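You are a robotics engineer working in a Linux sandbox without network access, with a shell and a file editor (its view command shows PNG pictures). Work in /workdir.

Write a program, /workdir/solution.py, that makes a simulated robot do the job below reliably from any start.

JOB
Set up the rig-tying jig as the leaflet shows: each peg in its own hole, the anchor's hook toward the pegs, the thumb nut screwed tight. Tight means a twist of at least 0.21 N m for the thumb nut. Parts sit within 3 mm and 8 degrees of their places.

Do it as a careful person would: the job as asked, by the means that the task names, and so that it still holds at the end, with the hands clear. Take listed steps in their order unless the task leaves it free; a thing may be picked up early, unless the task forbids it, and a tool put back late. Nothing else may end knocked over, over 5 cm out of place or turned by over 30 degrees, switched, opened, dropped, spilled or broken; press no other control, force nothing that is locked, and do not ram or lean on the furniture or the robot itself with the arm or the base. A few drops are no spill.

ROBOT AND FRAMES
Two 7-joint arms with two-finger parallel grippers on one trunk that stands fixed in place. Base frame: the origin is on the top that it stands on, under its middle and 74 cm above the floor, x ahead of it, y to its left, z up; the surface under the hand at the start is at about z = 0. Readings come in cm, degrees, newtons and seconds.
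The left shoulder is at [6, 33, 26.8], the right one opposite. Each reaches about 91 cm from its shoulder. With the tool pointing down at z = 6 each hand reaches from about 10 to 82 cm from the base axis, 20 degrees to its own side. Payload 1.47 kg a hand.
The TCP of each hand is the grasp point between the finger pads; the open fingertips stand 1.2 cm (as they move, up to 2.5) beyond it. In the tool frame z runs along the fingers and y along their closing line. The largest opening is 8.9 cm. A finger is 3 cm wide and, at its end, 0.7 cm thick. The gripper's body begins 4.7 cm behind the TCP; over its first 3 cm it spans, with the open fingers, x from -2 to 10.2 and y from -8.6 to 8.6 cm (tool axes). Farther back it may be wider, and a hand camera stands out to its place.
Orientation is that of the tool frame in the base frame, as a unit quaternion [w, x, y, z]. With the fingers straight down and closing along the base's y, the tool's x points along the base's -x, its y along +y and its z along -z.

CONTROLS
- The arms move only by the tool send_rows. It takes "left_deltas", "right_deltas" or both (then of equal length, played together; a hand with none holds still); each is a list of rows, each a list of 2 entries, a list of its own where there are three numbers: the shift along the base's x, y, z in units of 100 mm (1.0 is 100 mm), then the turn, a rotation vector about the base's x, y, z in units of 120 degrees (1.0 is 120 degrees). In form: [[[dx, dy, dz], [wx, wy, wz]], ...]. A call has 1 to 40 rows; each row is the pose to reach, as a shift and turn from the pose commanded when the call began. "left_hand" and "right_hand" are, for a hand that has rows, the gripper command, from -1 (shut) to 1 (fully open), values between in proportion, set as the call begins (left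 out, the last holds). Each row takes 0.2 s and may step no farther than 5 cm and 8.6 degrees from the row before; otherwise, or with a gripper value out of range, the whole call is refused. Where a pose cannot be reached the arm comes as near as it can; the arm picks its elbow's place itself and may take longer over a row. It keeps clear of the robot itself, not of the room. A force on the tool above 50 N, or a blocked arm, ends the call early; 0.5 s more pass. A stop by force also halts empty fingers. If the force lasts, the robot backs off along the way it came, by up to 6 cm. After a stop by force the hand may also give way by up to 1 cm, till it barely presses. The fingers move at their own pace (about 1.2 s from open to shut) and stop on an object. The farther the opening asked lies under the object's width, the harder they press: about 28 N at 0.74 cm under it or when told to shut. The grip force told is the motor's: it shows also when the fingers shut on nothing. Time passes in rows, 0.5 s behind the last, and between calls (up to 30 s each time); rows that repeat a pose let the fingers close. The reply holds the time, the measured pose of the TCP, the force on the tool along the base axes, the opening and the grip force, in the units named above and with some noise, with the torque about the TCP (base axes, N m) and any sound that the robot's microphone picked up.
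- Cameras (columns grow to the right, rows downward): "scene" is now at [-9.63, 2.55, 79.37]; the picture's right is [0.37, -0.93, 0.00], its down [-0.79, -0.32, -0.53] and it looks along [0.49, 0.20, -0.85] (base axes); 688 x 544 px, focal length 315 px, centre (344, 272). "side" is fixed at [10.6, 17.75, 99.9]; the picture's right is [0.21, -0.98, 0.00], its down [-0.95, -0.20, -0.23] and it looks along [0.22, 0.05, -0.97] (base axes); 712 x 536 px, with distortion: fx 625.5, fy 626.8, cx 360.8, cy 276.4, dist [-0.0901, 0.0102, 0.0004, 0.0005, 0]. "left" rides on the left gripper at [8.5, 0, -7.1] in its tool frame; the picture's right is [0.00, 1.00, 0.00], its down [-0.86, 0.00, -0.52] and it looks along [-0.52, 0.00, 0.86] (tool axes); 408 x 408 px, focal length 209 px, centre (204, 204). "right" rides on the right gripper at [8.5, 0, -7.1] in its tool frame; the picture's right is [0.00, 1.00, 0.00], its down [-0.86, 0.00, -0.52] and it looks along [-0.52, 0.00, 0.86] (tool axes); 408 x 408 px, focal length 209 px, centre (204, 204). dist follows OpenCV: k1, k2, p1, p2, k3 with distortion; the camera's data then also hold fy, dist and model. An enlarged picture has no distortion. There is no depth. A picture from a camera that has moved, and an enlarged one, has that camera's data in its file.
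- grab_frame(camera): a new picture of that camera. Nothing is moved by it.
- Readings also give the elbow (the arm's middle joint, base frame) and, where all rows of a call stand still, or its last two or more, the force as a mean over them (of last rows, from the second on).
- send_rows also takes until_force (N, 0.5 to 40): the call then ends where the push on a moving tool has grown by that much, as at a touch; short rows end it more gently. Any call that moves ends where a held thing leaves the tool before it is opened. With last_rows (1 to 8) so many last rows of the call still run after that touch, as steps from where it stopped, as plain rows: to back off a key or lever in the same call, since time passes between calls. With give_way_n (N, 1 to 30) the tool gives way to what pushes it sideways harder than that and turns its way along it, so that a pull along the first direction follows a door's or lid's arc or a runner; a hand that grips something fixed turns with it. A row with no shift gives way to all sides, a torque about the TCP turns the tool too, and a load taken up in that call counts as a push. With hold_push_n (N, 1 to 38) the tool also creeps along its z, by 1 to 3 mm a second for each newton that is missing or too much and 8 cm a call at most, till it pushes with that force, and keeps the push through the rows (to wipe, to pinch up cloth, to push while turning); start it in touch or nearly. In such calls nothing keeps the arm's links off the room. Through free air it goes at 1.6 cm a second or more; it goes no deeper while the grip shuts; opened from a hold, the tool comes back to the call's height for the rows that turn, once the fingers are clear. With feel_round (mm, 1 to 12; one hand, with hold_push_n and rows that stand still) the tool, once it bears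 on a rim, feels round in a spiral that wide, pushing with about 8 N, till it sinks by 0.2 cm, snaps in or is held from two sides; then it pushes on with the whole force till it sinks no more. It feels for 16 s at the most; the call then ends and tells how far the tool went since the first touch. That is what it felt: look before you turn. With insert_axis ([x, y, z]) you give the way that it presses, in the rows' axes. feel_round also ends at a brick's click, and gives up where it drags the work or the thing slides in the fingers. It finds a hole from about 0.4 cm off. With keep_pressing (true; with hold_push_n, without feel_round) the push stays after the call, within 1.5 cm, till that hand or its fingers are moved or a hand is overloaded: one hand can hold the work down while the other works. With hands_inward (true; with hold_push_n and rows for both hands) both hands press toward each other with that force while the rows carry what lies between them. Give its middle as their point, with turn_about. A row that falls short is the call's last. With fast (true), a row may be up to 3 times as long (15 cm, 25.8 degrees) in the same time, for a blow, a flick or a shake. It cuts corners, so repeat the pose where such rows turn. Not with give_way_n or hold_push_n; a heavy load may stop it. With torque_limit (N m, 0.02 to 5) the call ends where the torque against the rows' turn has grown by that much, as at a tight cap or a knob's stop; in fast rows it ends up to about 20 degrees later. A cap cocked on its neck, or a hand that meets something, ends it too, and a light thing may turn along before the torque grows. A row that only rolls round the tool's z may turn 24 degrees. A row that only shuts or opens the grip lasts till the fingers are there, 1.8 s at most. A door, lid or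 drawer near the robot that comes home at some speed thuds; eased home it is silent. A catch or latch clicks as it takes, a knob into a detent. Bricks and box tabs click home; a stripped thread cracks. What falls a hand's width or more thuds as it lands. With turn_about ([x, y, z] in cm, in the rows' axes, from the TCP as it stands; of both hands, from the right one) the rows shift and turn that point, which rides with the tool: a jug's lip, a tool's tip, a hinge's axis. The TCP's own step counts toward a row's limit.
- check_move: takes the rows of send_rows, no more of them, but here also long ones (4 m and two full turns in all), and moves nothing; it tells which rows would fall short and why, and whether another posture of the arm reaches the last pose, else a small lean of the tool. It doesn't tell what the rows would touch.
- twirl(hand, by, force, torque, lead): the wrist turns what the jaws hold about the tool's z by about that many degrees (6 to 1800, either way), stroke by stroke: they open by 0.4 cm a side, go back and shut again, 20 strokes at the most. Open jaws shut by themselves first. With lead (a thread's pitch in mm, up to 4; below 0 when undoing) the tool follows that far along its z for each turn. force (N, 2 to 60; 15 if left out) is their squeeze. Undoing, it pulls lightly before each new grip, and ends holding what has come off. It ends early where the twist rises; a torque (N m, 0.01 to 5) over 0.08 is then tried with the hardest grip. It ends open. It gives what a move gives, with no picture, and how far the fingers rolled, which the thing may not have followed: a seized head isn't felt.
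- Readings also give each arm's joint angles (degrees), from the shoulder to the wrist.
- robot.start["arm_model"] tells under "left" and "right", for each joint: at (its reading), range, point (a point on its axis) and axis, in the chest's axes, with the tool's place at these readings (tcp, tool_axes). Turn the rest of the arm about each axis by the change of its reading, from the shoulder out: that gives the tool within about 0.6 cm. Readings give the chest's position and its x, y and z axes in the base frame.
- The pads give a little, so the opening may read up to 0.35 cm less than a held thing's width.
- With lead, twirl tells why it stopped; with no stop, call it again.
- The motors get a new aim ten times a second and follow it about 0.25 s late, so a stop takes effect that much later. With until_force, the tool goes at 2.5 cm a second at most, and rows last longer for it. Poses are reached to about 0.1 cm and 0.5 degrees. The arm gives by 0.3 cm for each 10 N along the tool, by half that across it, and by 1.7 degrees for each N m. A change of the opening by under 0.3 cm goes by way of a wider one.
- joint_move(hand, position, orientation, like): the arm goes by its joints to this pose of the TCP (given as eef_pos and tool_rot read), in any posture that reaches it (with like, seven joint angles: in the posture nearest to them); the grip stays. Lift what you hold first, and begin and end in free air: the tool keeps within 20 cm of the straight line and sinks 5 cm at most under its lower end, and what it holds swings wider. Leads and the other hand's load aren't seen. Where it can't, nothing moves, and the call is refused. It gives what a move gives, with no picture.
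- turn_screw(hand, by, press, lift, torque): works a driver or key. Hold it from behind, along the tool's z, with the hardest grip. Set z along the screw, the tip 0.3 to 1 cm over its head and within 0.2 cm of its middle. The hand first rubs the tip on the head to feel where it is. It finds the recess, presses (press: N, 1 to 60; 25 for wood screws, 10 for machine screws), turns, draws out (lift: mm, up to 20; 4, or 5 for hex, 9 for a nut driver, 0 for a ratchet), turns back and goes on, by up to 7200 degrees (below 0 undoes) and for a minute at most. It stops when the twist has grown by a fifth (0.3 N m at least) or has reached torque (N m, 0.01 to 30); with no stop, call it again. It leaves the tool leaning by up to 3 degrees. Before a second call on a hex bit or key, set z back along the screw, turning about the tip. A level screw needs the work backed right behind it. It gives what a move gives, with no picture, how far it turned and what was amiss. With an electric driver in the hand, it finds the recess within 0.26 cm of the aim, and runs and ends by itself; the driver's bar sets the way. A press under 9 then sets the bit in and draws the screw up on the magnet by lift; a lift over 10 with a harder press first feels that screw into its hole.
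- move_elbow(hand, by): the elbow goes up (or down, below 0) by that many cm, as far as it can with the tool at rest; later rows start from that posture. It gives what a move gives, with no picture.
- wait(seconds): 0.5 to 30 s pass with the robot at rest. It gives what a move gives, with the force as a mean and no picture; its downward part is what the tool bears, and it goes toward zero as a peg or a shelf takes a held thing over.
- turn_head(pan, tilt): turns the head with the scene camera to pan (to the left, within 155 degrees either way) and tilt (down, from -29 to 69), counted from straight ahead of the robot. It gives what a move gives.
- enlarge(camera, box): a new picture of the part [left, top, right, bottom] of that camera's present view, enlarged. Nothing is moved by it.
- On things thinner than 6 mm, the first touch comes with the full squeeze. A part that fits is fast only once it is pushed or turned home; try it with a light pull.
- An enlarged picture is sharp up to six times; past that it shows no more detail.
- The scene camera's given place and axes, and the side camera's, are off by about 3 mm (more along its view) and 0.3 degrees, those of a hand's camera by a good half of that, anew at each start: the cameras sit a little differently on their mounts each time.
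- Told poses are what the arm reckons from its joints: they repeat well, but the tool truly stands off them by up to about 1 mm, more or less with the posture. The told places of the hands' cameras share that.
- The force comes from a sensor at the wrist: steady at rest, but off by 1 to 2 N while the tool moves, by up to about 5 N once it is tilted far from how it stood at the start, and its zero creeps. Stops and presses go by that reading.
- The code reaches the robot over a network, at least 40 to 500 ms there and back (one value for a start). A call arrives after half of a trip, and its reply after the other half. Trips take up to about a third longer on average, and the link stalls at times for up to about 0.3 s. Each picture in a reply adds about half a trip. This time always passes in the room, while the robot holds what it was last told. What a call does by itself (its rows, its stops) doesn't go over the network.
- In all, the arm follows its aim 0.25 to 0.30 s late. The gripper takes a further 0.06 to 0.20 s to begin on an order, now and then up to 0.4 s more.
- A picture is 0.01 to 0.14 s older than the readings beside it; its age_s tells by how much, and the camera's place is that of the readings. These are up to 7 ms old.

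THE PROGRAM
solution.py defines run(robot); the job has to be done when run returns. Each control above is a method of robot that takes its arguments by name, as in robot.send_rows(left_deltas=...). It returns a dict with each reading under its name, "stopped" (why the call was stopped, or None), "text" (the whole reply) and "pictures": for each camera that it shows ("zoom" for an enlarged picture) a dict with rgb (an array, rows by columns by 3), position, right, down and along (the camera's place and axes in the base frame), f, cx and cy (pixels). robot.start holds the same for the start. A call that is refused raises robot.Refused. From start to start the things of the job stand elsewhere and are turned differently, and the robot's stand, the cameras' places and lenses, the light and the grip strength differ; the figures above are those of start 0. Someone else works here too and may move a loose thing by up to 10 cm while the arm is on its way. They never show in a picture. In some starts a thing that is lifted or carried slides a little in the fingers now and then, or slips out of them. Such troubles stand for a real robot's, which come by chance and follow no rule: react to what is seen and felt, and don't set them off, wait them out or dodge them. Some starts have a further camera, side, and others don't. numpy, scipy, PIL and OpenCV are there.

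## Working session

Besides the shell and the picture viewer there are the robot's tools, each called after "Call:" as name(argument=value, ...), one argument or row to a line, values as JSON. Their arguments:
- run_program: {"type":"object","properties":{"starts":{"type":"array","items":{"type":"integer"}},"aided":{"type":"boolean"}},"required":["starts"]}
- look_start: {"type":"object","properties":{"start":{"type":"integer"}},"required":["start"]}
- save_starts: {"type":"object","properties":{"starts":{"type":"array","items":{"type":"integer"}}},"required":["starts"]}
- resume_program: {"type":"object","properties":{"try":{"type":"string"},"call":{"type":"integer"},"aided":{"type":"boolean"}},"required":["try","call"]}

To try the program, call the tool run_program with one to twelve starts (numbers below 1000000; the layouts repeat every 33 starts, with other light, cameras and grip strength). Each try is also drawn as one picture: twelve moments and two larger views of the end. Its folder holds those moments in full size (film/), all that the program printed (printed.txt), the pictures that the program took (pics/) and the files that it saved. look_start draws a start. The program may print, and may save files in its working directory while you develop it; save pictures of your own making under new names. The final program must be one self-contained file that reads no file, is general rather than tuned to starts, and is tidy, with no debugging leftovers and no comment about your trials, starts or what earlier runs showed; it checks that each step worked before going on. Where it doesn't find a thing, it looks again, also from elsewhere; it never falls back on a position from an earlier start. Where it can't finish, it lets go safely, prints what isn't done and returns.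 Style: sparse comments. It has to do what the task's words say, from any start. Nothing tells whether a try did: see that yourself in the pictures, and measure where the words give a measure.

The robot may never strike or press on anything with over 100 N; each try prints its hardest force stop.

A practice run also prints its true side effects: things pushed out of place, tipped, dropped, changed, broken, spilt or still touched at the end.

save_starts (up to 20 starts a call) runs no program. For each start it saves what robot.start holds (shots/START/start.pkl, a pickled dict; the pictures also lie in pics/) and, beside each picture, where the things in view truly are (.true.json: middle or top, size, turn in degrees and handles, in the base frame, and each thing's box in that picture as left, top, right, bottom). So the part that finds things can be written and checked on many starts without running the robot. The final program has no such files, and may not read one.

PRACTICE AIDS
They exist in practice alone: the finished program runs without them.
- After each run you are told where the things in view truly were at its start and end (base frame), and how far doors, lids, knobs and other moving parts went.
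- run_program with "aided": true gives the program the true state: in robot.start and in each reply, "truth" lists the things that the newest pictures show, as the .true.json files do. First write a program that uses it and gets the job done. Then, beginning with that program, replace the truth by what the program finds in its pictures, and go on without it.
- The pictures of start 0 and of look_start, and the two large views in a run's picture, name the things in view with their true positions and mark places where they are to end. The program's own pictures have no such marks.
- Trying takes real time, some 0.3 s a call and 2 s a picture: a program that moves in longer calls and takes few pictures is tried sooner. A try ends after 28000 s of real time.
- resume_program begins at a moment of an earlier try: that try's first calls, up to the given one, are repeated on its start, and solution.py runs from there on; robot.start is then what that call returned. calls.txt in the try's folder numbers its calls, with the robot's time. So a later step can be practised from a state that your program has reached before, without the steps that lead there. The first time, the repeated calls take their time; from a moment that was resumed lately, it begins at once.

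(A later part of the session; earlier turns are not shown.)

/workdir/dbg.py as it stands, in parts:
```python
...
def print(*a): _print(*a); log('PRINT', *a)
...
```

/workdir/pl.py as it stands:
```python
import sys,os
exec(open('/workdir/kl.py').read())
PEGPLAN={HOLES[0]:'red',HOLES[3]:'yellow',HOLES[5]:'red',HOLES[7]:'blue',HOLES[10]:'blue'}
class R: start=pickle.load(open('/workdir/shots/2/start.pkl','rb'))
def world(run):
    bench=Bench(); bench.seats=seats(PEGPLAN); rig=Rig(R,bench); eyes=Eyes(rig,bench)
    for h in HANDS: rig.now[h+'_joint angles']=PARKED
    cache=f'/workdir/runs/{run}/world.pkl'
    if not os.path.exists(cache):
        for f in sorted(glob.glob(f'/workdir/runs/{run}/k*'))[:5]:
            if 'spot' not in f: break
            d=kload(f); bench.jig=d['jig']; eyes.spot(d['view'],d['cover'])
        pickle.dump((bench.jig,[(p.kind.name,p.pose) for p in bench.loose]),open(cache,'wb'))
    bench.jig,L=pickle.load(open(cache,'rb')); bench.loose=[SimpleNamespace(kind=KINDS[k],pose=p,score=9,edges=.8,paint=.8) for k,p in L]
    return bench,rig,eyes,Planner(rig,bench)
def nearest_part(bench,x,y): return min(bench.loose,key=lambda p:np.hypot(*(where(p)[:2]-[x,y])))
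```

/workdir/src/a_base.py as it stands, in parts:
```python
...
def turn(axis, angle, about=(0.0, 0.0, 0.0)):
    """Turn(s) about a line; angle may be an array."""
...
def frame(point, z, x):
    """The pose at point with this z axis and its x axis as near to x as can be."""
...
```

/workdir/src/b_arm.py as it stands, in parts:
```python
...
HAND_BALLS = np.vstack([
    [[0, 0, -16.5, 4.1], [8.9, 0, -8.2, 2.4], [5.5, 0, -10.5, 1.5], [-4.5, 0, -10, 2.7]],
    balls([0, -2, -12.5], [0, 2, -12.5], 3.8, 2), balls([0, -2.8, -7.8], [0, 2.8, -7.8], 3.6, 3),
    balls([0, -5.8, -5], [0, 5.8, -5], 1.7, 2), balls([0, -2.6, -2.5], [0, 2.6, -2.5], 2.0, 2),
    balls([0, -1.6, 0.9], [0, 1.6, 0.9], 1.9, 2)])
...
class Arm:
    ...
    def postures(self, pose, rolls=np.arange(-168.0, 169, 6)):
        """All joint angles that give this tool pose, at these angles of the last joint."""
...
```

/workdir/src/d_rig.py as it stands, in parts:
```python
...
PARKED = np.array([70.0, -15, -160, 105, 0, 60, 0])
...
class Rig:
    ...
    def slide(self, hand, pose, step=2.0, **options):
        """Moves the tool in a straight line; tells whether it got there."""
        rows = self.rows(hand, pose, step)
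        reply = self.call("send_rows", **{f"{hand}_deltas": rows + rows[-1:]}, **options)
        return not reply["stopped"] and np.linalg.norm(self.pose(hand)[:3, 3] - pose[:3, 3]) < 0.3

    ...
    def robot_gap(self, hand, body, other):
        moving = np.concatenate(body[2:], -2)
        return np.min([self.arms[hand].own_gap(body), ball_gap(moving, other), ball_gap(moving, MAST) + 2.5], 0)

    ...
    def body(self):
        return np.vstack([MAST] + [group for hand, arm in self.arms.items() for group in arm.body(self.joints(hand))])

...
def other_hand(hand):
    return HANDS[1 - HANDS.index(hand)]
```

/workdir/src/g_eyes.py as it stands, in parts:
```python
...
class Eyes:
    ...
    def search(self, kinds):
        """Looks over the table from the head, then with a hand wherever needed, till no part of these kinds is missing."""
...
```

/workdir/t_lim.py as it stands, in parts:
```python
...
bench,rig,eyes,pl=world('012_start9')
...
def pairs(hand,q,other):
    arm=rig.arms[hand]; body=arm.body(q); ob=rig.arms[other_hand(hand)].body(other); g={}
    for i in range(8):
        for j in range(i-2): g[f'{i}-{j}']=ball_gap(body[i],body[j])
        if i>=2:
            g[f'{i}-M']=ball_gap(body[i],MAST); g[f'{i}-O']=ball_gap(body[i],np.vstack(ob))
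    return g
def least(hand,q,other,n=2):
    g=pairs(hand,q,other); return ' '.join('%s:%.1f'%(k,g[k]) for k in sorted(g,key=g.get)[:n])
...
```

```bash
cd /workdir && cat > t_lim2.py <<'E'
__name__='x'
exec(open('/workdir/t_lim.py').read())
by=collections.defaultdict(list)
for o in J:
    g=pairs(o['hand'],o['q'],o['other']); k=min(g,key=lambda k:g[k]+2.5*k.endswith('M'))
    if g[k]<5 and (o['res']=='ok' or np.abs(o['q']-o['q0']).max()<50): by[k].append((round(float(g[k]),1),o['res']=='ok'))
for k,v in by.items(): print(k,'OK',sorted(g for g,ok in v if ok)[:12],'REF',sorted(g for g,ok in v if not ok)[::-1][:12])
print()
C=[o for o in O if 'check' in o]; print(len(C))
by=collections.defaultdict(list)
for o in C:
    arm=rig.arms[o['hand']]; m=re.search(r'\(row (\d+): ([^;]*);',o['check']); n=int(min(np.linalg.norm(o['tool'][:3,3]-o['above'][:3,3])+1,38))
    share=int(m.group(1))/n if m else 1
    t=o['above'].copy(); t[:3,3]+=share*(o['tool'][:3,3]-t[:3,3]); Q=arm.postures(t,np.clip(o['q'][6]+np.arange(-30,31,3),-174,174)); Q=Q[np.abs(Q-o['q']).max(1)<40]
    if not len(Q): by['none '+(m.group(2) if m else 'ok')].append(0); continue
    G=rig.robot_gap(o['hand'],arm.body(Q),np.vstack(rig.arms[other_hand(o['hand'])].body(o['other']))); i=np.abs(Q-o['q']).max(1).argmin()
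    by[m.group(2) if m else 'ok'].append((round(float(G[i]),1),round(float(G.max()),1),least(o['hand'],Q[i],o['other'],1)[:3]))
for k,v in by.items(): print(k,len(v),' '.join('%s/%s/%s'%x for x in sorted(v,reverse=k!='ok')[:16]) if v[0] else '')
E
python t_lim2.py
```

```text
7-1 OK [-0.2, -0.1, 0.5, 0.7, 0.9, 0.9, 1.2, 1.2, 1.3, 1.3, 1.4, 1.4] REF [3.3, 3.1, 2.6, 2.6, 2.4, 2.4, 2.3, 2.3, 2.3, 2.2, 2.2, 2.2]
5-1 OK [0.8, 1.8, 1.9, 2.3, 2.7, 2.8, 2.8, 2.8, 2.9, 3.1, 3.2, 3.3] REF [1.1, 0.9]
6-1 OK [1.1, 2.7, 2.9, 3.4, 3.4, 3.5, 3.6, 3.8, 4.8] REF [2.0]
7-2 OK [0.4, 1.0, 1.2, 1.4, 1.4, 1.5, 1.7, 1.8, 2.0, 2.1, 2.2, 2.4] REF [1.1, 0.9, 0.9, 0.9, 0.7, 0.6, 0.5, 0.3, 0.3, 0.1, 0.1, -0.1]
5-2 OK [1.7, 2.5, 3.0, 3.1, 3.1, 3.2, 3.3, 3.4, 3.4, 3.4, 3.5, 3.5] REF [2.4, 1.9, 1.2]
7-0 OK [3.0, 3.0, 3.5, 4.0, 4.7] REF [3.5, 3.5, 2.6, 2.6, 1.6, 0.6, 0.2]
6-2 OK [1.4, 1.5, 1.7, 2.0, 2.4, 2.4, 2.7, 3.1, 3.2, 3.3, 3.5, 3.6] REF [0.6]
3-M OK [-1.0, -0.5, 0.8, 2.9, 3.3, 4.3] REF [-0.8]
7-O OK [-0.2, 0.3, 0.6, 0.9, 1.0, 1.3, 1.4, 2.1, 2.1, 2.3, 2.4, 2.4] REF [0.9, 0.6, 0.6, 0.5, 0.2, 0.2, -0.2, -0.3, -0.5, -0.8, -0.8, -0.9]
4-M OK [-1.6, -0.8, -0.4, 0.8, 0.9, 1.4, 1.6, 2.2, 2.3, 2.6] REF [-3.3, -3.3]
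7-M OK [1.0, 3.0, 3.4, 4.9] REF []
5-M OK [1.3, 2.7, 3.7] REF []
5-O OK [4.4, 4.7] REF []
6-O OK [1.4] REF []

323
ok 244 -3.2/-1.4/5-1 -2.8/-2.8/5-2 -1.8/0.7/5-1 -1.5/4.8/5-2 -1.3/3.2/5-2 -1.2/-1.2/5-2 -1.2/1.6/5-2 -1.1/2.1/5-2 -1.0/4.2/5-2 -0.9/-0.3/5-2 -0.8/-0.8/5-2 -0.5/-0.5/5-2 -0.5/3.0/5-1 -0.4/-0.4/5-2 -0.4/4.6/5-2 -0.1/2.4/6-2
none joint 2, 4 at its end (1 is at the shoulder) 13 
none ok 37 
none the arm would meet the robot's body 5 
the arm would meet the robot's body 21 3.9/3.9/7-0 3.7/3.7/7-0 3.4/3.4/7-O 3.3/3.3/7-O 3.0/3.0/7-0 2.8/3.0/7-1 2.8/2.8/7-O 2.8/2.8/7-0 2.8/2.8/7-0 2.6/2.6/4-M 2.3/2.6/7-1 2.1/2.6/7-1 1.9/1.9/6-1 1.8/2.8/5-2 1.4/2.2/6-2 1.4/1.4/7-1
none joint 4 at its end (1 is at the shoulder) 2 
the arm would meet the other arm 1 0.8/1.1/6-O
```

```bash
cd /workdir && cat > t_lim3.py <<'E'
__name__='x'
exec(open('/workdir/t_lim.py').read())
from scipy.optimize import minimize
S=[o for o in J if o['res']=='ok' or np.abs(o['q']-o['q0']).max()<40]
ok=np.array([o['res']=='ok' for o in S]); print(len(S),(~ok).sum())
by=collections.defaultdict(list)
for o in S:
    arm=rig.arms[o['hand']]; body=arm.body(o['q']); other=rig.arms[other_hand(o['hand'])].body(o['other'])
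    for name,tr in (('own',body[:3]),('oth',other[:3])):
        T=np.vstack(tr); d=np.linalg.norm(body[7][:,None,:3]-T[:,:3],axis=-1)-body[7][:,None,3]-T[:,3]
        i,j=np.unravel_index(d.argmin(),d.shape)
        if d.min()<4.5: by[name,int(i),int(np.searchsorted([5,9],j,'right'))].append((round(float(d.min()),1),o['res']=='ok',int(j)))
print(HAND_BALLS)
for k,v in sorted(by.items()):
    if len(v)>3: print(k,'OK',sorted(g for g,ok,j in v if ok)[:7],'REF',sorted(g for g,ok,j in v if not ok)[::-1][:7])
E
python t_lim3.py
```

```text
863 98
[[  0.    0.  -16.5   4.1]
 [  8.9   0.   -8.2   2.4]
 [  5.5   0.  -10.5   1.5]
 [ -4.5   0.  -10.    2.7]
 [  0.   -2.  -12.5   3.8]
 [  0.    2.  -12.5   3.8]
 [  0.   -2.8  -7.8   3.6]
 [  0.    0.   -7.8   3.6]
 [  0.    2.8  -7.8   3.6]
 [  0.   -5.8  -5.    1.7]
 [  0.    5.8  -5.    1.7]
 [  0.   -2.6  -2.5   2. ]
 [  0.    2.6  -2.5   2. ]
 [  0.   -1.6   0.9   1.9]
 [  0.    1.6   0.9   1.9]]
('oth', 1, 1) OK [-0.2, 0.3, 0.9, 1.0, 1.3, 1.4, 2.1] REF [0.9, 0.5, -0.3, -1.5]
('oth', 3, 1) OK [0.6, 2.4, 2.9, 2.9, 4.5] REF [-0.9]
('oth', 5, 1) OK [1.4, 2.7] REF [0.2, 0.2, 0.1, -0.5, -0.8, -0.8]
('oth', 9, 1) OK [3.5, 3.6, 4.2] REF [0.6]
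('oth', 10, 1) OK [3.3, 3.3] REF [0.6, -0.2]
('own', 0, 1) OK [1.2, 1.3, 3.4, 3.7, 3.9, 3.9, 4.0] REF [-1.5]
('own', 0, 2) OK [1.6, 1.7, 2.1, 2.5, 2.7, 2.9, 3.7] REF [2.7, 1.2, 0.5]
('own', 1, 1) OK [-0.1, 0.9, 1.4, 1.4, 2.0, 2.3, 2.4] REF [2.1, 1.7, 1.5, 1.5, 1.3, 1.0, 1.0]
('own', 1, 2) OK [0.4, 1.0, 1.2, 1.7, 2.5, 3.1, 3.4] REF [0.7, -0.1, -0.4, -0.8, -0.9]
('own', 3, 1) OK [-0.2, 0.5, 0.9, 1.2, 1.6, 1.6, 1.7] REF [-0.6, -0.7, -1.4]
('own', 3, 2) OK [1.5, 2.5] REF [4.4, 0.3, 0.3, -1.4]
('own', 4, 1) OK [0.7, 1.3, 1.8, 2.2, 2.2, 2.3, 2.4] REF [2.3, 1.3, 0.6, 0.2, -0.1, -0.9]
('own', 4, 2) OK [1.4, 1.4, 2.2, 3.1, 3.2, 3.3, 3.7] REF [1.1, 0.9, 0.9, 0.1]
('own', 5, 1) OK [1.2, 3.3, 3.5, 3.7, 3.9, 4.4, 4.4] REF []
('own', 5, 2) OK [1.8, 2.0, 2.1, 2.4, 2.7, 3.6, 3.7] REF [0.9, 0.6, 0.1]
('own', 9, 0) OK [4.0] REF [3.5, 3.5, 0.2]
('own', 9, 1) OK [2.3, 2.6, 3.3, 3.4, 3.6, 3.6, 3.7] REF [3.3, 3.1, 2.6, 2.4, 2.3, 2.2, 1.7]
('own', 10, 1) OK [2.1, 2.4, 2.4, 2.5, 2.8, 2.8, 3.0] REF [2.4, 2.2, 1.5, 1.2, 1.0, -0.2, -1.0]
('own', 13, 0) OK [3.0, 3.5] REF [2.6, 2.6]
```

```bash
cd /workdir && cat > t_why2.py <<'E'
__name__='x'
exec(open('/workdir/t_lim.py').read())
print(np.vstack(rig.arms['left'].body(PARKED)[:3]).round(1)[3:13].tolist())
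for hand,p,yaws in (('left',[16.7,29.6,2.9],(40,-140)),('right',[16.7,29.6,2.9],(40,-140)),('left',[16.9,38.6,2.9],(-15,165)),('left',[27.4,31.5,14],range(0,360,45)),('left',[18.3,39.2,5],(-60,120))):
  for yaw in yaws:
    for z in (0,9)[:1+(p[2]<9)]:
        t=frame(np.add(p,[0,0,z]),-Z,turn(Z,yaw)[:3,0]); arm=rig.arms[hand]; q=arm.postures(t); g=rig.robot_gap(hand,arm.body(q),rig.parked[other_hand(hand)]); i=g.argmax(); print(hand,p,z,yaw,q[i].round(),least(hand,q[i],PARKED,3))
E
python t_why2.py
```

```text
[[6.0, 33.0, 11.3, 4.8], [6.0, 33.0, 14.8, 4.5], [6.9, 33.3, 18.8, 4.8], [7.6, 33.6, 22.8, 4.8], [8.3, 33.8, 26.8, 4.8], [3.7, 32.1, 26.8, 4.8], [1.3, 31.3, 26.8, 4.9], [-2.0, 30.1, 26.8, 4.9], [-2.3, 31.1, 30.7, 4.7], [-2.7, 32.0, 34.5, 4.7]]
left [16.7, 29.6, 2.9] 0 40 [  39.  -13.  -15.  171.  171.  -22. -108.] 7-0:0.1 7-1:1.2 6-1:1.7
left [16.7, 29.6, 2.9] 9 40 [  -2.  -34.   12.  166. -171.  -48. -138.] 7-1:0.8 7-2:1.1 7-0:1.2
left [16.7, 29.6, 2.9] 0 -140 [ 132.   23. -136.  175. -143.  -27.    0.] 7-0:0.2 6-1:0.2 7-1:0.8
left [16.7, 29.6, 2.9] 9 -140 [-174.   33. -173.  166. -175.  -47.   48.] 7-1:0.6 7-0:1.2 7-2:2.8
right [16.7, 29.6, 2.9] 0 40 [ 118.  115. -123.   80.  123.  114.   12.] 4-M:-2.1 3-M:-0.8 7-O:0.2
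right [16.7, 29.6, 2.9] 9 40 [  59.  117.  150.   79. -143.  133.   60.] 7-O:-0.7 6-O:1.6 4-M:4.3
right [16.7, 29.6, 2.9] 0 -140 [ 118.  114. -123.   80.  123.  114. -168.] 4-M:-2.1 3-M:-0.8 7-O:0.2
right [16.7, 29.6, 2.9] 9 -140 [  59.  117.  150.   79. -143.  133. -120.] 7-O:-0.7 6-O:1.6 4-M:4.3
left [16.9, 38.6, 2.9] 0 -15 [  3. -11. -23. 169. 168. -22. 156.] 7-0:2.1 6-1:2.4 7-1:2.6
left [16.9, 38.6, 2.9] 9 -15 [ 137.   31. -170.  164. -173.  -46.  126.] 7-1:1.8 7-0:3.4 6-1:3.8
left [16.9, 38.6, 2.9] 0 165 [ -7. -11. -16. 169. 172. -22. -30.] 7-0:1.0 7-1:2.8 6-1:2.8
left [16.9, 38.6, 2.9] 9 165 [ 137.   31. -170.  164. -173.  -46.  -54.] 7-1:1.7 7-2:2.4 7-0:2.9
left [27.4, 31.5, 14] 0 0 [  27.  -13.  -19.  146.  174.  -47. -168.] 7-1:8.9 7-2:12.0 7-0:12.1
left [27.4, 31.5, 14] 0 45 [  65.  -22.  -49.  147.  158.  -50. -102.] 7-1:9.2 6-1:11.6 7-0:11.8
left [27.4, 31.5, 14] 0 90 [-153.   13.  161.  146.  174.  -47.  -78.] 7-2:9.3 7-1:9.6 7-0:10.0
left [27.4, 31.5, 14] 0 135 [ 164.   13. -163.  146. -175.  -47.  -48.] 7-1:8.8 7-2:9.8 7-0:10.6
left [27.4, 31.5, 14] 0 180 [-159.   54.  161.  171.  -17.   62. -162.] 7-1:5.8 7-2:5.9 5-2:6.3
left [27.4, 31.5, 14] 0 225 [ 57. -19. -43. 147. 163. -49.  72.] 7-1:9.0 7-0:11.6 6-1:11.8
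left [27.4, 31.5, 14] 0 270 [-153.   13.  161.  146.  174.  -47.  102.] 7-2:9.3 7-1:9.6 7-0:10.0
left [27.4, 31.5, 14] 0 315 [ 164.   13. -163.  146. -175.  -47.  132.] 7-1:10.6 7-4:12.4 7-2:12.4
left [18.3, 39.2, 5] 0 -60 [  65.   48. -117.  174. -122.  -50.   12.] 7-0:1.4 7-1:2.3 6-1:2.4
left [18.3, 39.2, 5] 9 -60 [ -48.  -31.   14.  160. -171.  -50.   78.] 7-1:1.9 7-2:2.3 7-0:2.8
left [18.3, 39.2, 5] 0 120 [  65.   48. -117.  174. -122.  -51. -168.] 7-0:1.4 7-1:2.3 6-1:2.4
left [18.3, 39.2, 5] 9 120 [ -48.  -31.   14.  160. -171.  -50. -102.] 7-1:1.9 7-2:2.3 7-0:2.8
```

```bash
cd /workdir && f() { grep -v "jig_here\|^.\{11\}    [a-z ]* at \[" $1 | sed 's/stopped: stopped in row \([0-9]*\) ([a-z]* hand): the force on the tool change[d]*/r\1/; s/ \+/ /g; s/send_rows//' | cut -c1-165; }; f runs/012_start11/log.txt | awk '/FILL felt/{p=1} /FILL spool/{p=0} p' | head -34; echo; f runs/012_start5/log.txt | awk '/FILL anchor/{p=1} /FILL guide/{p=0} p' | grep -v "taken,"; echo;  f runs/012_start19/log.txt | awk '/FILL anchor/{p=1} /FILL guide/{p=0} p'| grep -v "taken," | head -22
```

```text
 212 365 FILL felt pad 0
 212 365 plan 0.3s felt pad left cost 0.3 tilt 0 -> 0 w 4.0 tcp [ 24.64 -20.38 4.17]
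 215 368 refresh felt pad at [ 24.78 -20.43 2.25] tilt 0 yaw 0 ERR [ 0.08 0.07 -0.05] (tilt 0 yaw -90.0) sc 17.7 e 0.84 p 0.80 #44
 220 378 closed felt pad moved [-0.11 -0. 0. ] [-0.7 -0. -0. ] at [ 24.86 -20.35 2.25] tilt 1 yaw 14 ERR [ 0.16 0.05 -0.05] (tilt 2 yaw -91.0) sc 14.7 e 0.81 p 0.83 
 222 380 in_hand felt pad moved [0. 0.03 0.03] [-0.1 -0. -0. ] at [ 24.86 -20.41 11.18] tilt 1 yaw 14 ERR [ 0.16 0.09 -0.12] (tilt 2 yaw -91.0) sc 14.8 e 0.81 p 0.84
 222 380 taken, opening 3.82 force 8.8
 224 382 in_hand felt pad moved [ 0. -0.03 0.03] [-0. -0.1 0. ] at [ 30.24 -11.52 11.17] tilt 0 yaw 60 ERR [ 0.14 0.18 -0.13] (tilt 1 yaw -46.0) sc 14.8 e 0.81 p 0.8
 227 385 in_hand felt pad moved [ 0. -0.05 0. ] [-0.1 -0.1 0. ] at [ 30.15 -11.59 8.03] tilt 0 yaw 60 ERR [ 0.15 0.11 -0.17] (tilt 1 yaw -46.0) sc 15.1 e 0.84 p 0.82
 233 392  {'until_force': 4} r10 pos [ 30.31 -11.54 9.11] F [-0.4 -0.4 0.1] []
 236 395 in_hand felt pad moved [-0. -0.05 -0.02] [-0.1 -0. 0. ] at [ 30.18 -11.59 7.98] tilt 0 yaw 60 ERR [ 0.08 0.11 -0.12] (tilt 1 yaw -46.0) sc 15.2 e 0.85 p 0.8
 241 402  {'until_force': 4} r12 pos [ 30.17 -11.6 9.15] F [-0.4 0.1 0.3] []
 244 405 in_hand felt pad moved [ 0. -0.05 -0.01] [-0.1 -0. 0. ] at [ 30.11 -11.53 8.11] tilt 0 yaw 60 ERR [ 0.11 0.17 -0.09] (tilt 1 yaw -46.0) sc 15.0 e 0.83 p 0.8
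 248 411  {'until_force': 4} r12 pos [ 30.27 -11.59 9.14] F [-0.3 0.1 0.5] []
 249 412 PRINT Trying again: the felt pad did not go into its place.
 252 416 in_hand felt pad moved [ 0. -0.03 0.06] [-0. -0.2 0. ] at [ 44.12 -13.42 11.16] tilt 0 yaw 75 ERR [ 0.12 0.18 -0.14] (tilt 1 yaw -31.0) sc 15.4 e 0.84 p 0.8
 255 426  {'until_force': 3} r16 pos [ 44.17 -13.44 3.64] F [-0.2 -0.3 0.9] []
 257 429 FILL felt pad 1
 257 429 plan 0.3s felt pad left cost 2.2 tilt 0 -> 0 w 4.0 tcp [ 44.16 -13.39 3.62]
 260 431 refresh felt pad at [ 44.24 -13.49 1.34] tilt 0 yaw 0 ERR [ 0.04 0.11 -0.06] (tilt 0 yaw -31.0) sc 18.2 e 0.85 p 0.81 #52
 265 441 closed felt pad moved [-0.23 -0.02 -0. ] [-1.1 -0.2 0. ] at [ 44.37 -13.28 1.35] tilt 1 yaw 75 ERR [ 0.07 0.22 -0.15] (tilt 5 yaw -34.0) sc 13.6 e 0.74 p 0.
 267 443 in_hand felt pad moved [ 0. -0.04 0.05] [-0.1 -0. 0. ] at [ 44.41 -13.3 11.19] tilt 1 yaw 75 ERR [ 0.11 0.2 -0.21] (tilt 5 yaw -34.0) sc 13.7 e 0.74 p 0.83 
 267 443 taken, opening 3.82 force 6.8
 269 446 in_hand felt pad moved [ 0. -0.05 -0.02] [-0.1 -0.1 0. ] at [ 30.28 -11.55 11.22] tilt 0 yaw 75 ERR [ 0.08 0.15 -0.18] (tilt 3 yaw -34.0) sc 13.1 e 0.72 p 0
 272 448 in_hand felt pad moved [ 0. -0.03 0.02] [-0.1 -0.1 0. ] at [ 30.2 -11.55 8.03] tilt 0 yaw 75 ERR [ 0.1 0.25 -0.17] (tilt 3 yaw -34.0) sc 13.0 e 0.72 p 0.81 
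 278 456  {'until_force': 4} r12 pos [ 30.2 -11.75 9.38] F [-0.2 0. 0.4] []
 281 459 in_hand felt pad moved [ 0. -0.02 -0.01] [-0.1 -0.1 0. ] at [ 30.2 -11.54 8.06] tilt 0 yaw 75 ERR [ 0.1 0.16 -0.14] (tilt 3 yaw -34.0) sc 13.4 e 0.75 p 0.81
 285 465  {'until_force': 4} r11 pos [ 30.2 -11.74 9.37] F [-0.3 0.2 0.5] []
 288 468 in_hand felt pad moved [ 0. -0.03 0.02] [-0.1 -0.1 0. ] at [ 30.15 -11.53 8.06] tilt 0 yaw 75 ERR [ 0.15 0.17 -0.14] (tilt 3 yaw -34.0) sc 13.0 e 0.72 p 0.8
 294 476  {'until_force': 4} r13 pos [ 30.16 -11.68 9.28] F [-0.3 -0.4 0. ] []
 295 478 PRINT Trying again: the felt pad did not go into its place.
 298 481 in_hand felt pad moved [-0. -0.05 0.01] [-0.1 -0. 0. ] at [ 44.26 -13.35 11.18] tilt 1 yaw 75 ERR [ 0.06 0.25 -0.22] (tilt 4 yaw -34.0) sc 13.7 e 0.75 p 0.8
 301 491  {'until_force': 3} r21 pos [ 44.02 -13.61 3.67] F [-0.1 -0.3 0.9] []
 303 494 FILL felt pad 2
 303 494 plan 0.3s felt pad left cost 2.2 tilt 0 -> 0 w 4.0 tcp [ 44.16 -13.39 3.62]

 35 67 FILL anchor 0
 43 67 spot 11.3s #1 eye [-9.32 0.1 78.94] missing []
 43 67 plan 0.6s anchor left cost 8.1 tilt 45 -> 45 w 2.0 tcp [26.91 42.66 2.88]
 46 89 refresh anchor at [27.35 40.34 1.63] tilt 90 yaw 126 ERR [-0.05 -0.16 -0.07] (tilt 90 yaw -122.0) sc 11.1 e 0.69 p 0.80 #2
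 51 100 closed anchor moved [-0.06 -0.06 0.03] [ 0.1 -0.3 -0.6] at [27.22 40.25 1.66] tilt 90 yaw 49 ERR [ 0.02 -0.15 -0.04] (tilt 90 yaw 20.0) sc 7.1 e 0.73 p 0.61 
 52 103 TROUBLE in  a part slipped out of the fingers
 52 103 PRINT Trying again: a part slipped out of the fingers.
 53 105 FILL anchor 1
 56 110 check anchor home False lift 0.44 at [29.49 18.76 4.6 ] tilt 0 yaw -180 ERR [ -3.81 -24.34 3.4 ] (tilt 89 yaw -48.0) sc -2.6 e 0.16 p 0.33 #4
 66 116 spot 10.9s #5 eye [-9.32 0.1 78.94] missing []
 66 116 plan 0.7s anchor left cost 14.9 tilt 30 -> 60 w 3.3 tcp [34.74 44.37 3.08]
 69 138 refresh anchor at [33.26 43.04 0.98] tilt 90 yaw -48 ERR [-0.04 -0.06 -0.22] (tilt 89 yaw -48.0) sc 14.2 e 0.64 p 0.75 #6
 74 149 closed anchor moved [-0.03 -0.04 -0.02] [-0.3 -0.1 0.3] at [33.32 43.03 0.98] tilt 90 yaw -48 ERR [ 0.02 -0.07 -0.22] (tilt 89 yaw -49.0) sc 12.6 e 0.64 p 0.
 76 152 in_hand anchor moved [-0.28 -0. 0.49] [-0.1 0. 0.1] at [33.36 43.01 11.42] tilt 90 yaw -48 ERR [-0.04 -0.09 -0.88] (tilt 89 yaw -49.0) sc 15.2 e 0.71 p 0.72 
 76 152 PRINT Trying again: the anchor can't be put there as it is held.
 80 159 in_hand anchor moved [ 0.19 0.04 -0.35] [-0. -0. 0.] at [ 34.26 -22.26 12.31] tilt 90 yaw 30 ERR [ 0.06 -0.06 -0.49] (tilt 89 yaw 29.0) sc 11.9 e 0.63 p 0.65
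 82 161 in_hand anchor moved [-0.02 0.02 0.03] [-0.1 0. 0.1] at [ 34.31 -22.27 11.93] tilt 90 yaw 30 ERR [ 0.01 -0.07 -0.47] (tilt 89 yaw 30.0) sc 14.6 e 0.68 p 0.73
 87 175 FILL anchor 2
 87 175 plan 0.1s anchor None
 87 175 plan 3.4s anchor stopover left cost 10.0 tilt 30 -> 60 w 3.3 tcp [ 33.46 -20.71 4.28]
 90 183 refresh anchor at [ 34.31 -22.27 2.18] tilt 90 yaw 30 ERR [ 0.01 -0.07 -0.02] (tilt 90 yaw 30.0) sc 14.6 e 0.69 p 0.84 #11
 95 194 closed anchor moved [-0.11 -0.02 0.06] [-0.6 -0.2 -0.4] at [ 34.35 -22.38 2.19] tilt 90 yaw 31 ERR [ 0.05 -0.18 -0.01] (tilt 90 yaw 31.0) sc 10.7 e 0.78 p 0.
 97 196 in_hand anchor moved [-0.01 -0.02 -0.02] [ 0. -0.2 -0. ] at [ 34.28 -22.31 11.98] tilt 90 yaw 31 ERR [ 0.08 -0.11 -0.02] (tilt 90 yaw 31.0) sc 10.9 e 0.80 p 
 100 200 in_hand anchor moved [ 0.29 -0.09 -0.15] [-0. 0.3 -0. ] at [ 33.52 -22.03 12.22] tilt 0 yaw 120 ERR [ 0.02 -0.03 0.12] (tilt 0 yaw 120.0) sc 8.1 e 0.65 p 0.
 102 202 in_hand anchor moved [-0.18 0.03 0.11] [-0.1 0.1 0.1] at [ 33.45 -21.94 11.7 ] tilt 0 yaw 120 ERR [ 0.05 -0.04 -0.1 ] (tilt 1 yaw 120.0) sc 11.2 e 0.80 p 0.
 105 213  {'until_force': 3} r24 pos [ 35.27 -20.84 4.9 ] F [-0.6 0.5 0.6] []
 107 216 FILL anchor 3
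 107 216 plan 0.6s anchor left cost 1.2 tilt 0 -> 0 w 2.0 tcp [ 33.76 -22.55 5.74]
 111 223 refresh anchor at [ 33.39 -21.91 3.34] tilt 0 yaw 121 ERR [-0.01 -0.01 -0.06] (tilt 0 yaw 120.0) sc 10.3 e 0.71 p 0.83 #16
 116 233 closed anchor moved [0.06 0.02 0. ] [-0.8 -0.2 -0.7] at [ 33.4 -21.98 3.34] tilt 1 yaw 122 ERR [-0. 0.02 -0.06] (tilt 1 yaw 121.0) sc 9.1 e 0.72 p 0.73 #17
 118 235 in_hand anchor moved [-0. -0.01 0.06] [-0. -0.1 -0.1] at [ 33.33 -21.93 11.92] tilt 1 yaw 122 ERR [ 0.03 -0.03 -0.08] (tilt 1 yaw 121.0) sc 9.1 e 0.73 p 0.6
 120 239 in_hand anchor moved [-0. -0.04 0.04] [ 0. -0.1 -0.1] at [30.2 18.09 11.89] tilt 0 yaw -90 ERR [-0. -0.01 -0.01] (tilt 1 yaw -90.0) sc 5.4 e 0.55 p 0.61 #19
 123 243 in_hand anchor moved [-0. -0.02 -0.05] [ 0. -0.1 -0. ] at [30.23 18.11 6.1 ] tilt 0 yaw -90 ERR [ 0.03 0.01 -0. ] (tilt 1 yaw -90.0) sc 5.1 e 0.56 p 0.51 #2
 126 250  {'until_force': 6} r23 pos [30.22 18.79 6.46] F [ 0. 0.5 -0.1] []
 126 250 inserted lift -0.08
 129 254 check anchor home False lift -0.10 at [30.14 18.1 4.02] tilt 0 yaw -91 ERR [-0.06 -0. -0.08] (tilt 0 yaw -90.0) sc 5.4 e 0.78 p 0.23 #21
 129 254 FILL anchor 4
 132 258 check anchor home False lift -0.12 at [30.17 18.08 4. ] tilt 0 yaw -90 ERR [-0.03 -0.02 -0.1 ] (tilt 0 yaw -90.0) sc 5.9 e 0.81 p 0.28 #22
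 142 264 spot 12.0s #23 eye [-9.32 0.1 78.94] missing []
 142 264 plan 0.6s anchor right cost 1.2 tilt 0 -> 0 w 2.0 tcp [29.52 18.39 7.74]
 146 288 refresh anchor at [30.59 18.16 5.34] tilt 180 yaw -78 ERR [0.39 0.06 1.24] (tilt 0 yaw -90.0) sc 2.4 e 0.43 p 0.20 #24
 147 288 spot 10.5s #25 eye [29.64 27.06 21.36] missing ['anchor']
 147 288 PRINT Trying again: the anchor is not where it was.
 147 288 FILL anchor 5
 150 304 check anchor home True lift -0.30 at [30.27 18.07 3.83] tilt 1 yaw -90 ERR [ 0.07 -0.03 -0.27] (tilt 0 yaw -90.0) sc 6.0 e 0.73 p 0.37 #26

 34 60 FILL anchor 0
 40 60 spot 16.6s #1 eye [-9.09 0.08 78.78] missing []
 40 60 plan 0.6s anchor left cost 15.7 tilt 45 -> 60 w 3.3 tcp [32.38 40.72 2.97]
 43 84 refresh anchor at [32.68 38.68 1.24] tilt 97 yaw 11 ERR [-0.12 0.08 -0.26] (tilt 106 yaw 13.0) sc 11.1 e 0.70 p 0.72 #2
 48 95 closed anchor moved [-0.01 0.05 -0. ] [-0.4 -0. 0.7] at [32.63 38.67 1.24] tilt 97 yaw 10 ERR [-0.07 0.07 -0.36] (tilt 106 yaw 12.0) sc 14.5 e 0.69 p 0.73 #3
 50 97 in_hand anchor moved [-0.13 0.01 0.17] [ 0. -0.1 -0. ] at [32.59 38.67 11.69] tilt 97 yaw 10 ERR [-0.11 0.07 -0.61] (tilt 106 yaw 12.0) sc 14.5 e 0.69 p 0.74 
 50 97 PRINT Trying again: the anchor can't be put there as it is held.
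 53 102 in_hand anchor moved [ 0.08 0.02 -0.14] [ 0.1 -0. -0. ] at [43.14 3.39 12.11] tilt 90 yaw 45 ERR [-0.16 0.09 -0.39] (tilt 99 yaw 46.0) sc 11.5 e 0.65 p 0.63 
 56 112  {'until_force': 3} r21 pos [42.03 4.66 4.23] F [ 0.8 -0.4 0.6] []
 58 115 FILL anchor 1
 58 115 plan 0.9s anchor right cost 9.6 tilt 60 -> 30 w 3.3 tcp [41.52 5.05 4.04]
 64 130 refresh anchor at [43.42 3.26 2.18] tilt 90 yaw 46 ERR [ 0.12 -0.14 -0.02] (tilt 90 yaw 46.0) sc 12.8 e 0.59 p 0.73 #6
 69 140 closed anchor moved [-0.01 0.01 -0.01] [-0.3 0. 0.1] at [43.42 3.28 2.18] tilt 90 yaw 46 ERR [ 0.12 -0.12 -0.02] (tilt 90 yaw 46.0) sc 13.3 e 0.67 p 0.70 #7
 71 142 in_hand anchor moved [-0.14 -0.01 0.09] [ 0. 0.1 -0.1] at [43.41 3.25 11.77] tilt 90 yaw 46 ERR [ 0.11 -0.15 -0.23] (tilt 90 yaw 46.0) sc 11.9 e 0.64 p 0.65 
 74 148 in_hand anchor moved [-0.03 -0.08 -0.05] [ 0.1 -0. 0. ] at [30.27 18. 12.02] tilt 0 yaw -90 ERR [ 0.17 0. -0.08] (tilt 0 yaw -90.0) sc 5.3 e 0.52 p 0.40 #9
 77 152 in_hand anchor moved [-0.11 -0.11 -0.07] [ 0.8 -1.7 0.1] at [30.29 18.01 6.17] tilt 2 yaw -90 ERR [ 0.29 -0.09 -0.03] (tilt 0 yaw -90.0) sc 10.6 e 0.69 p 0.3
 83 162  {'until_force': 6} r13 pos [28.27 18.19 7.57] F [ 0.4 -0.6 2.2] []
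 84 168  {'hold_push_n': 9} stopped: stopped in row 2 (right hand): it sank and bears again, or i pos [28.53 18.19 6.29] F [ 0.1 -1.1 3. ] []
 84 168 inserted lift -0.10
 87 170 check anchor home True lift -0.05 at [30.25 18.05 4.09] tilt 1 yaw -91 ERR [ 0.05 -0.05 -0.01] (tilt 0 yaw -90.0) sc 8.6 e 0.66 p 0.42 #11
```

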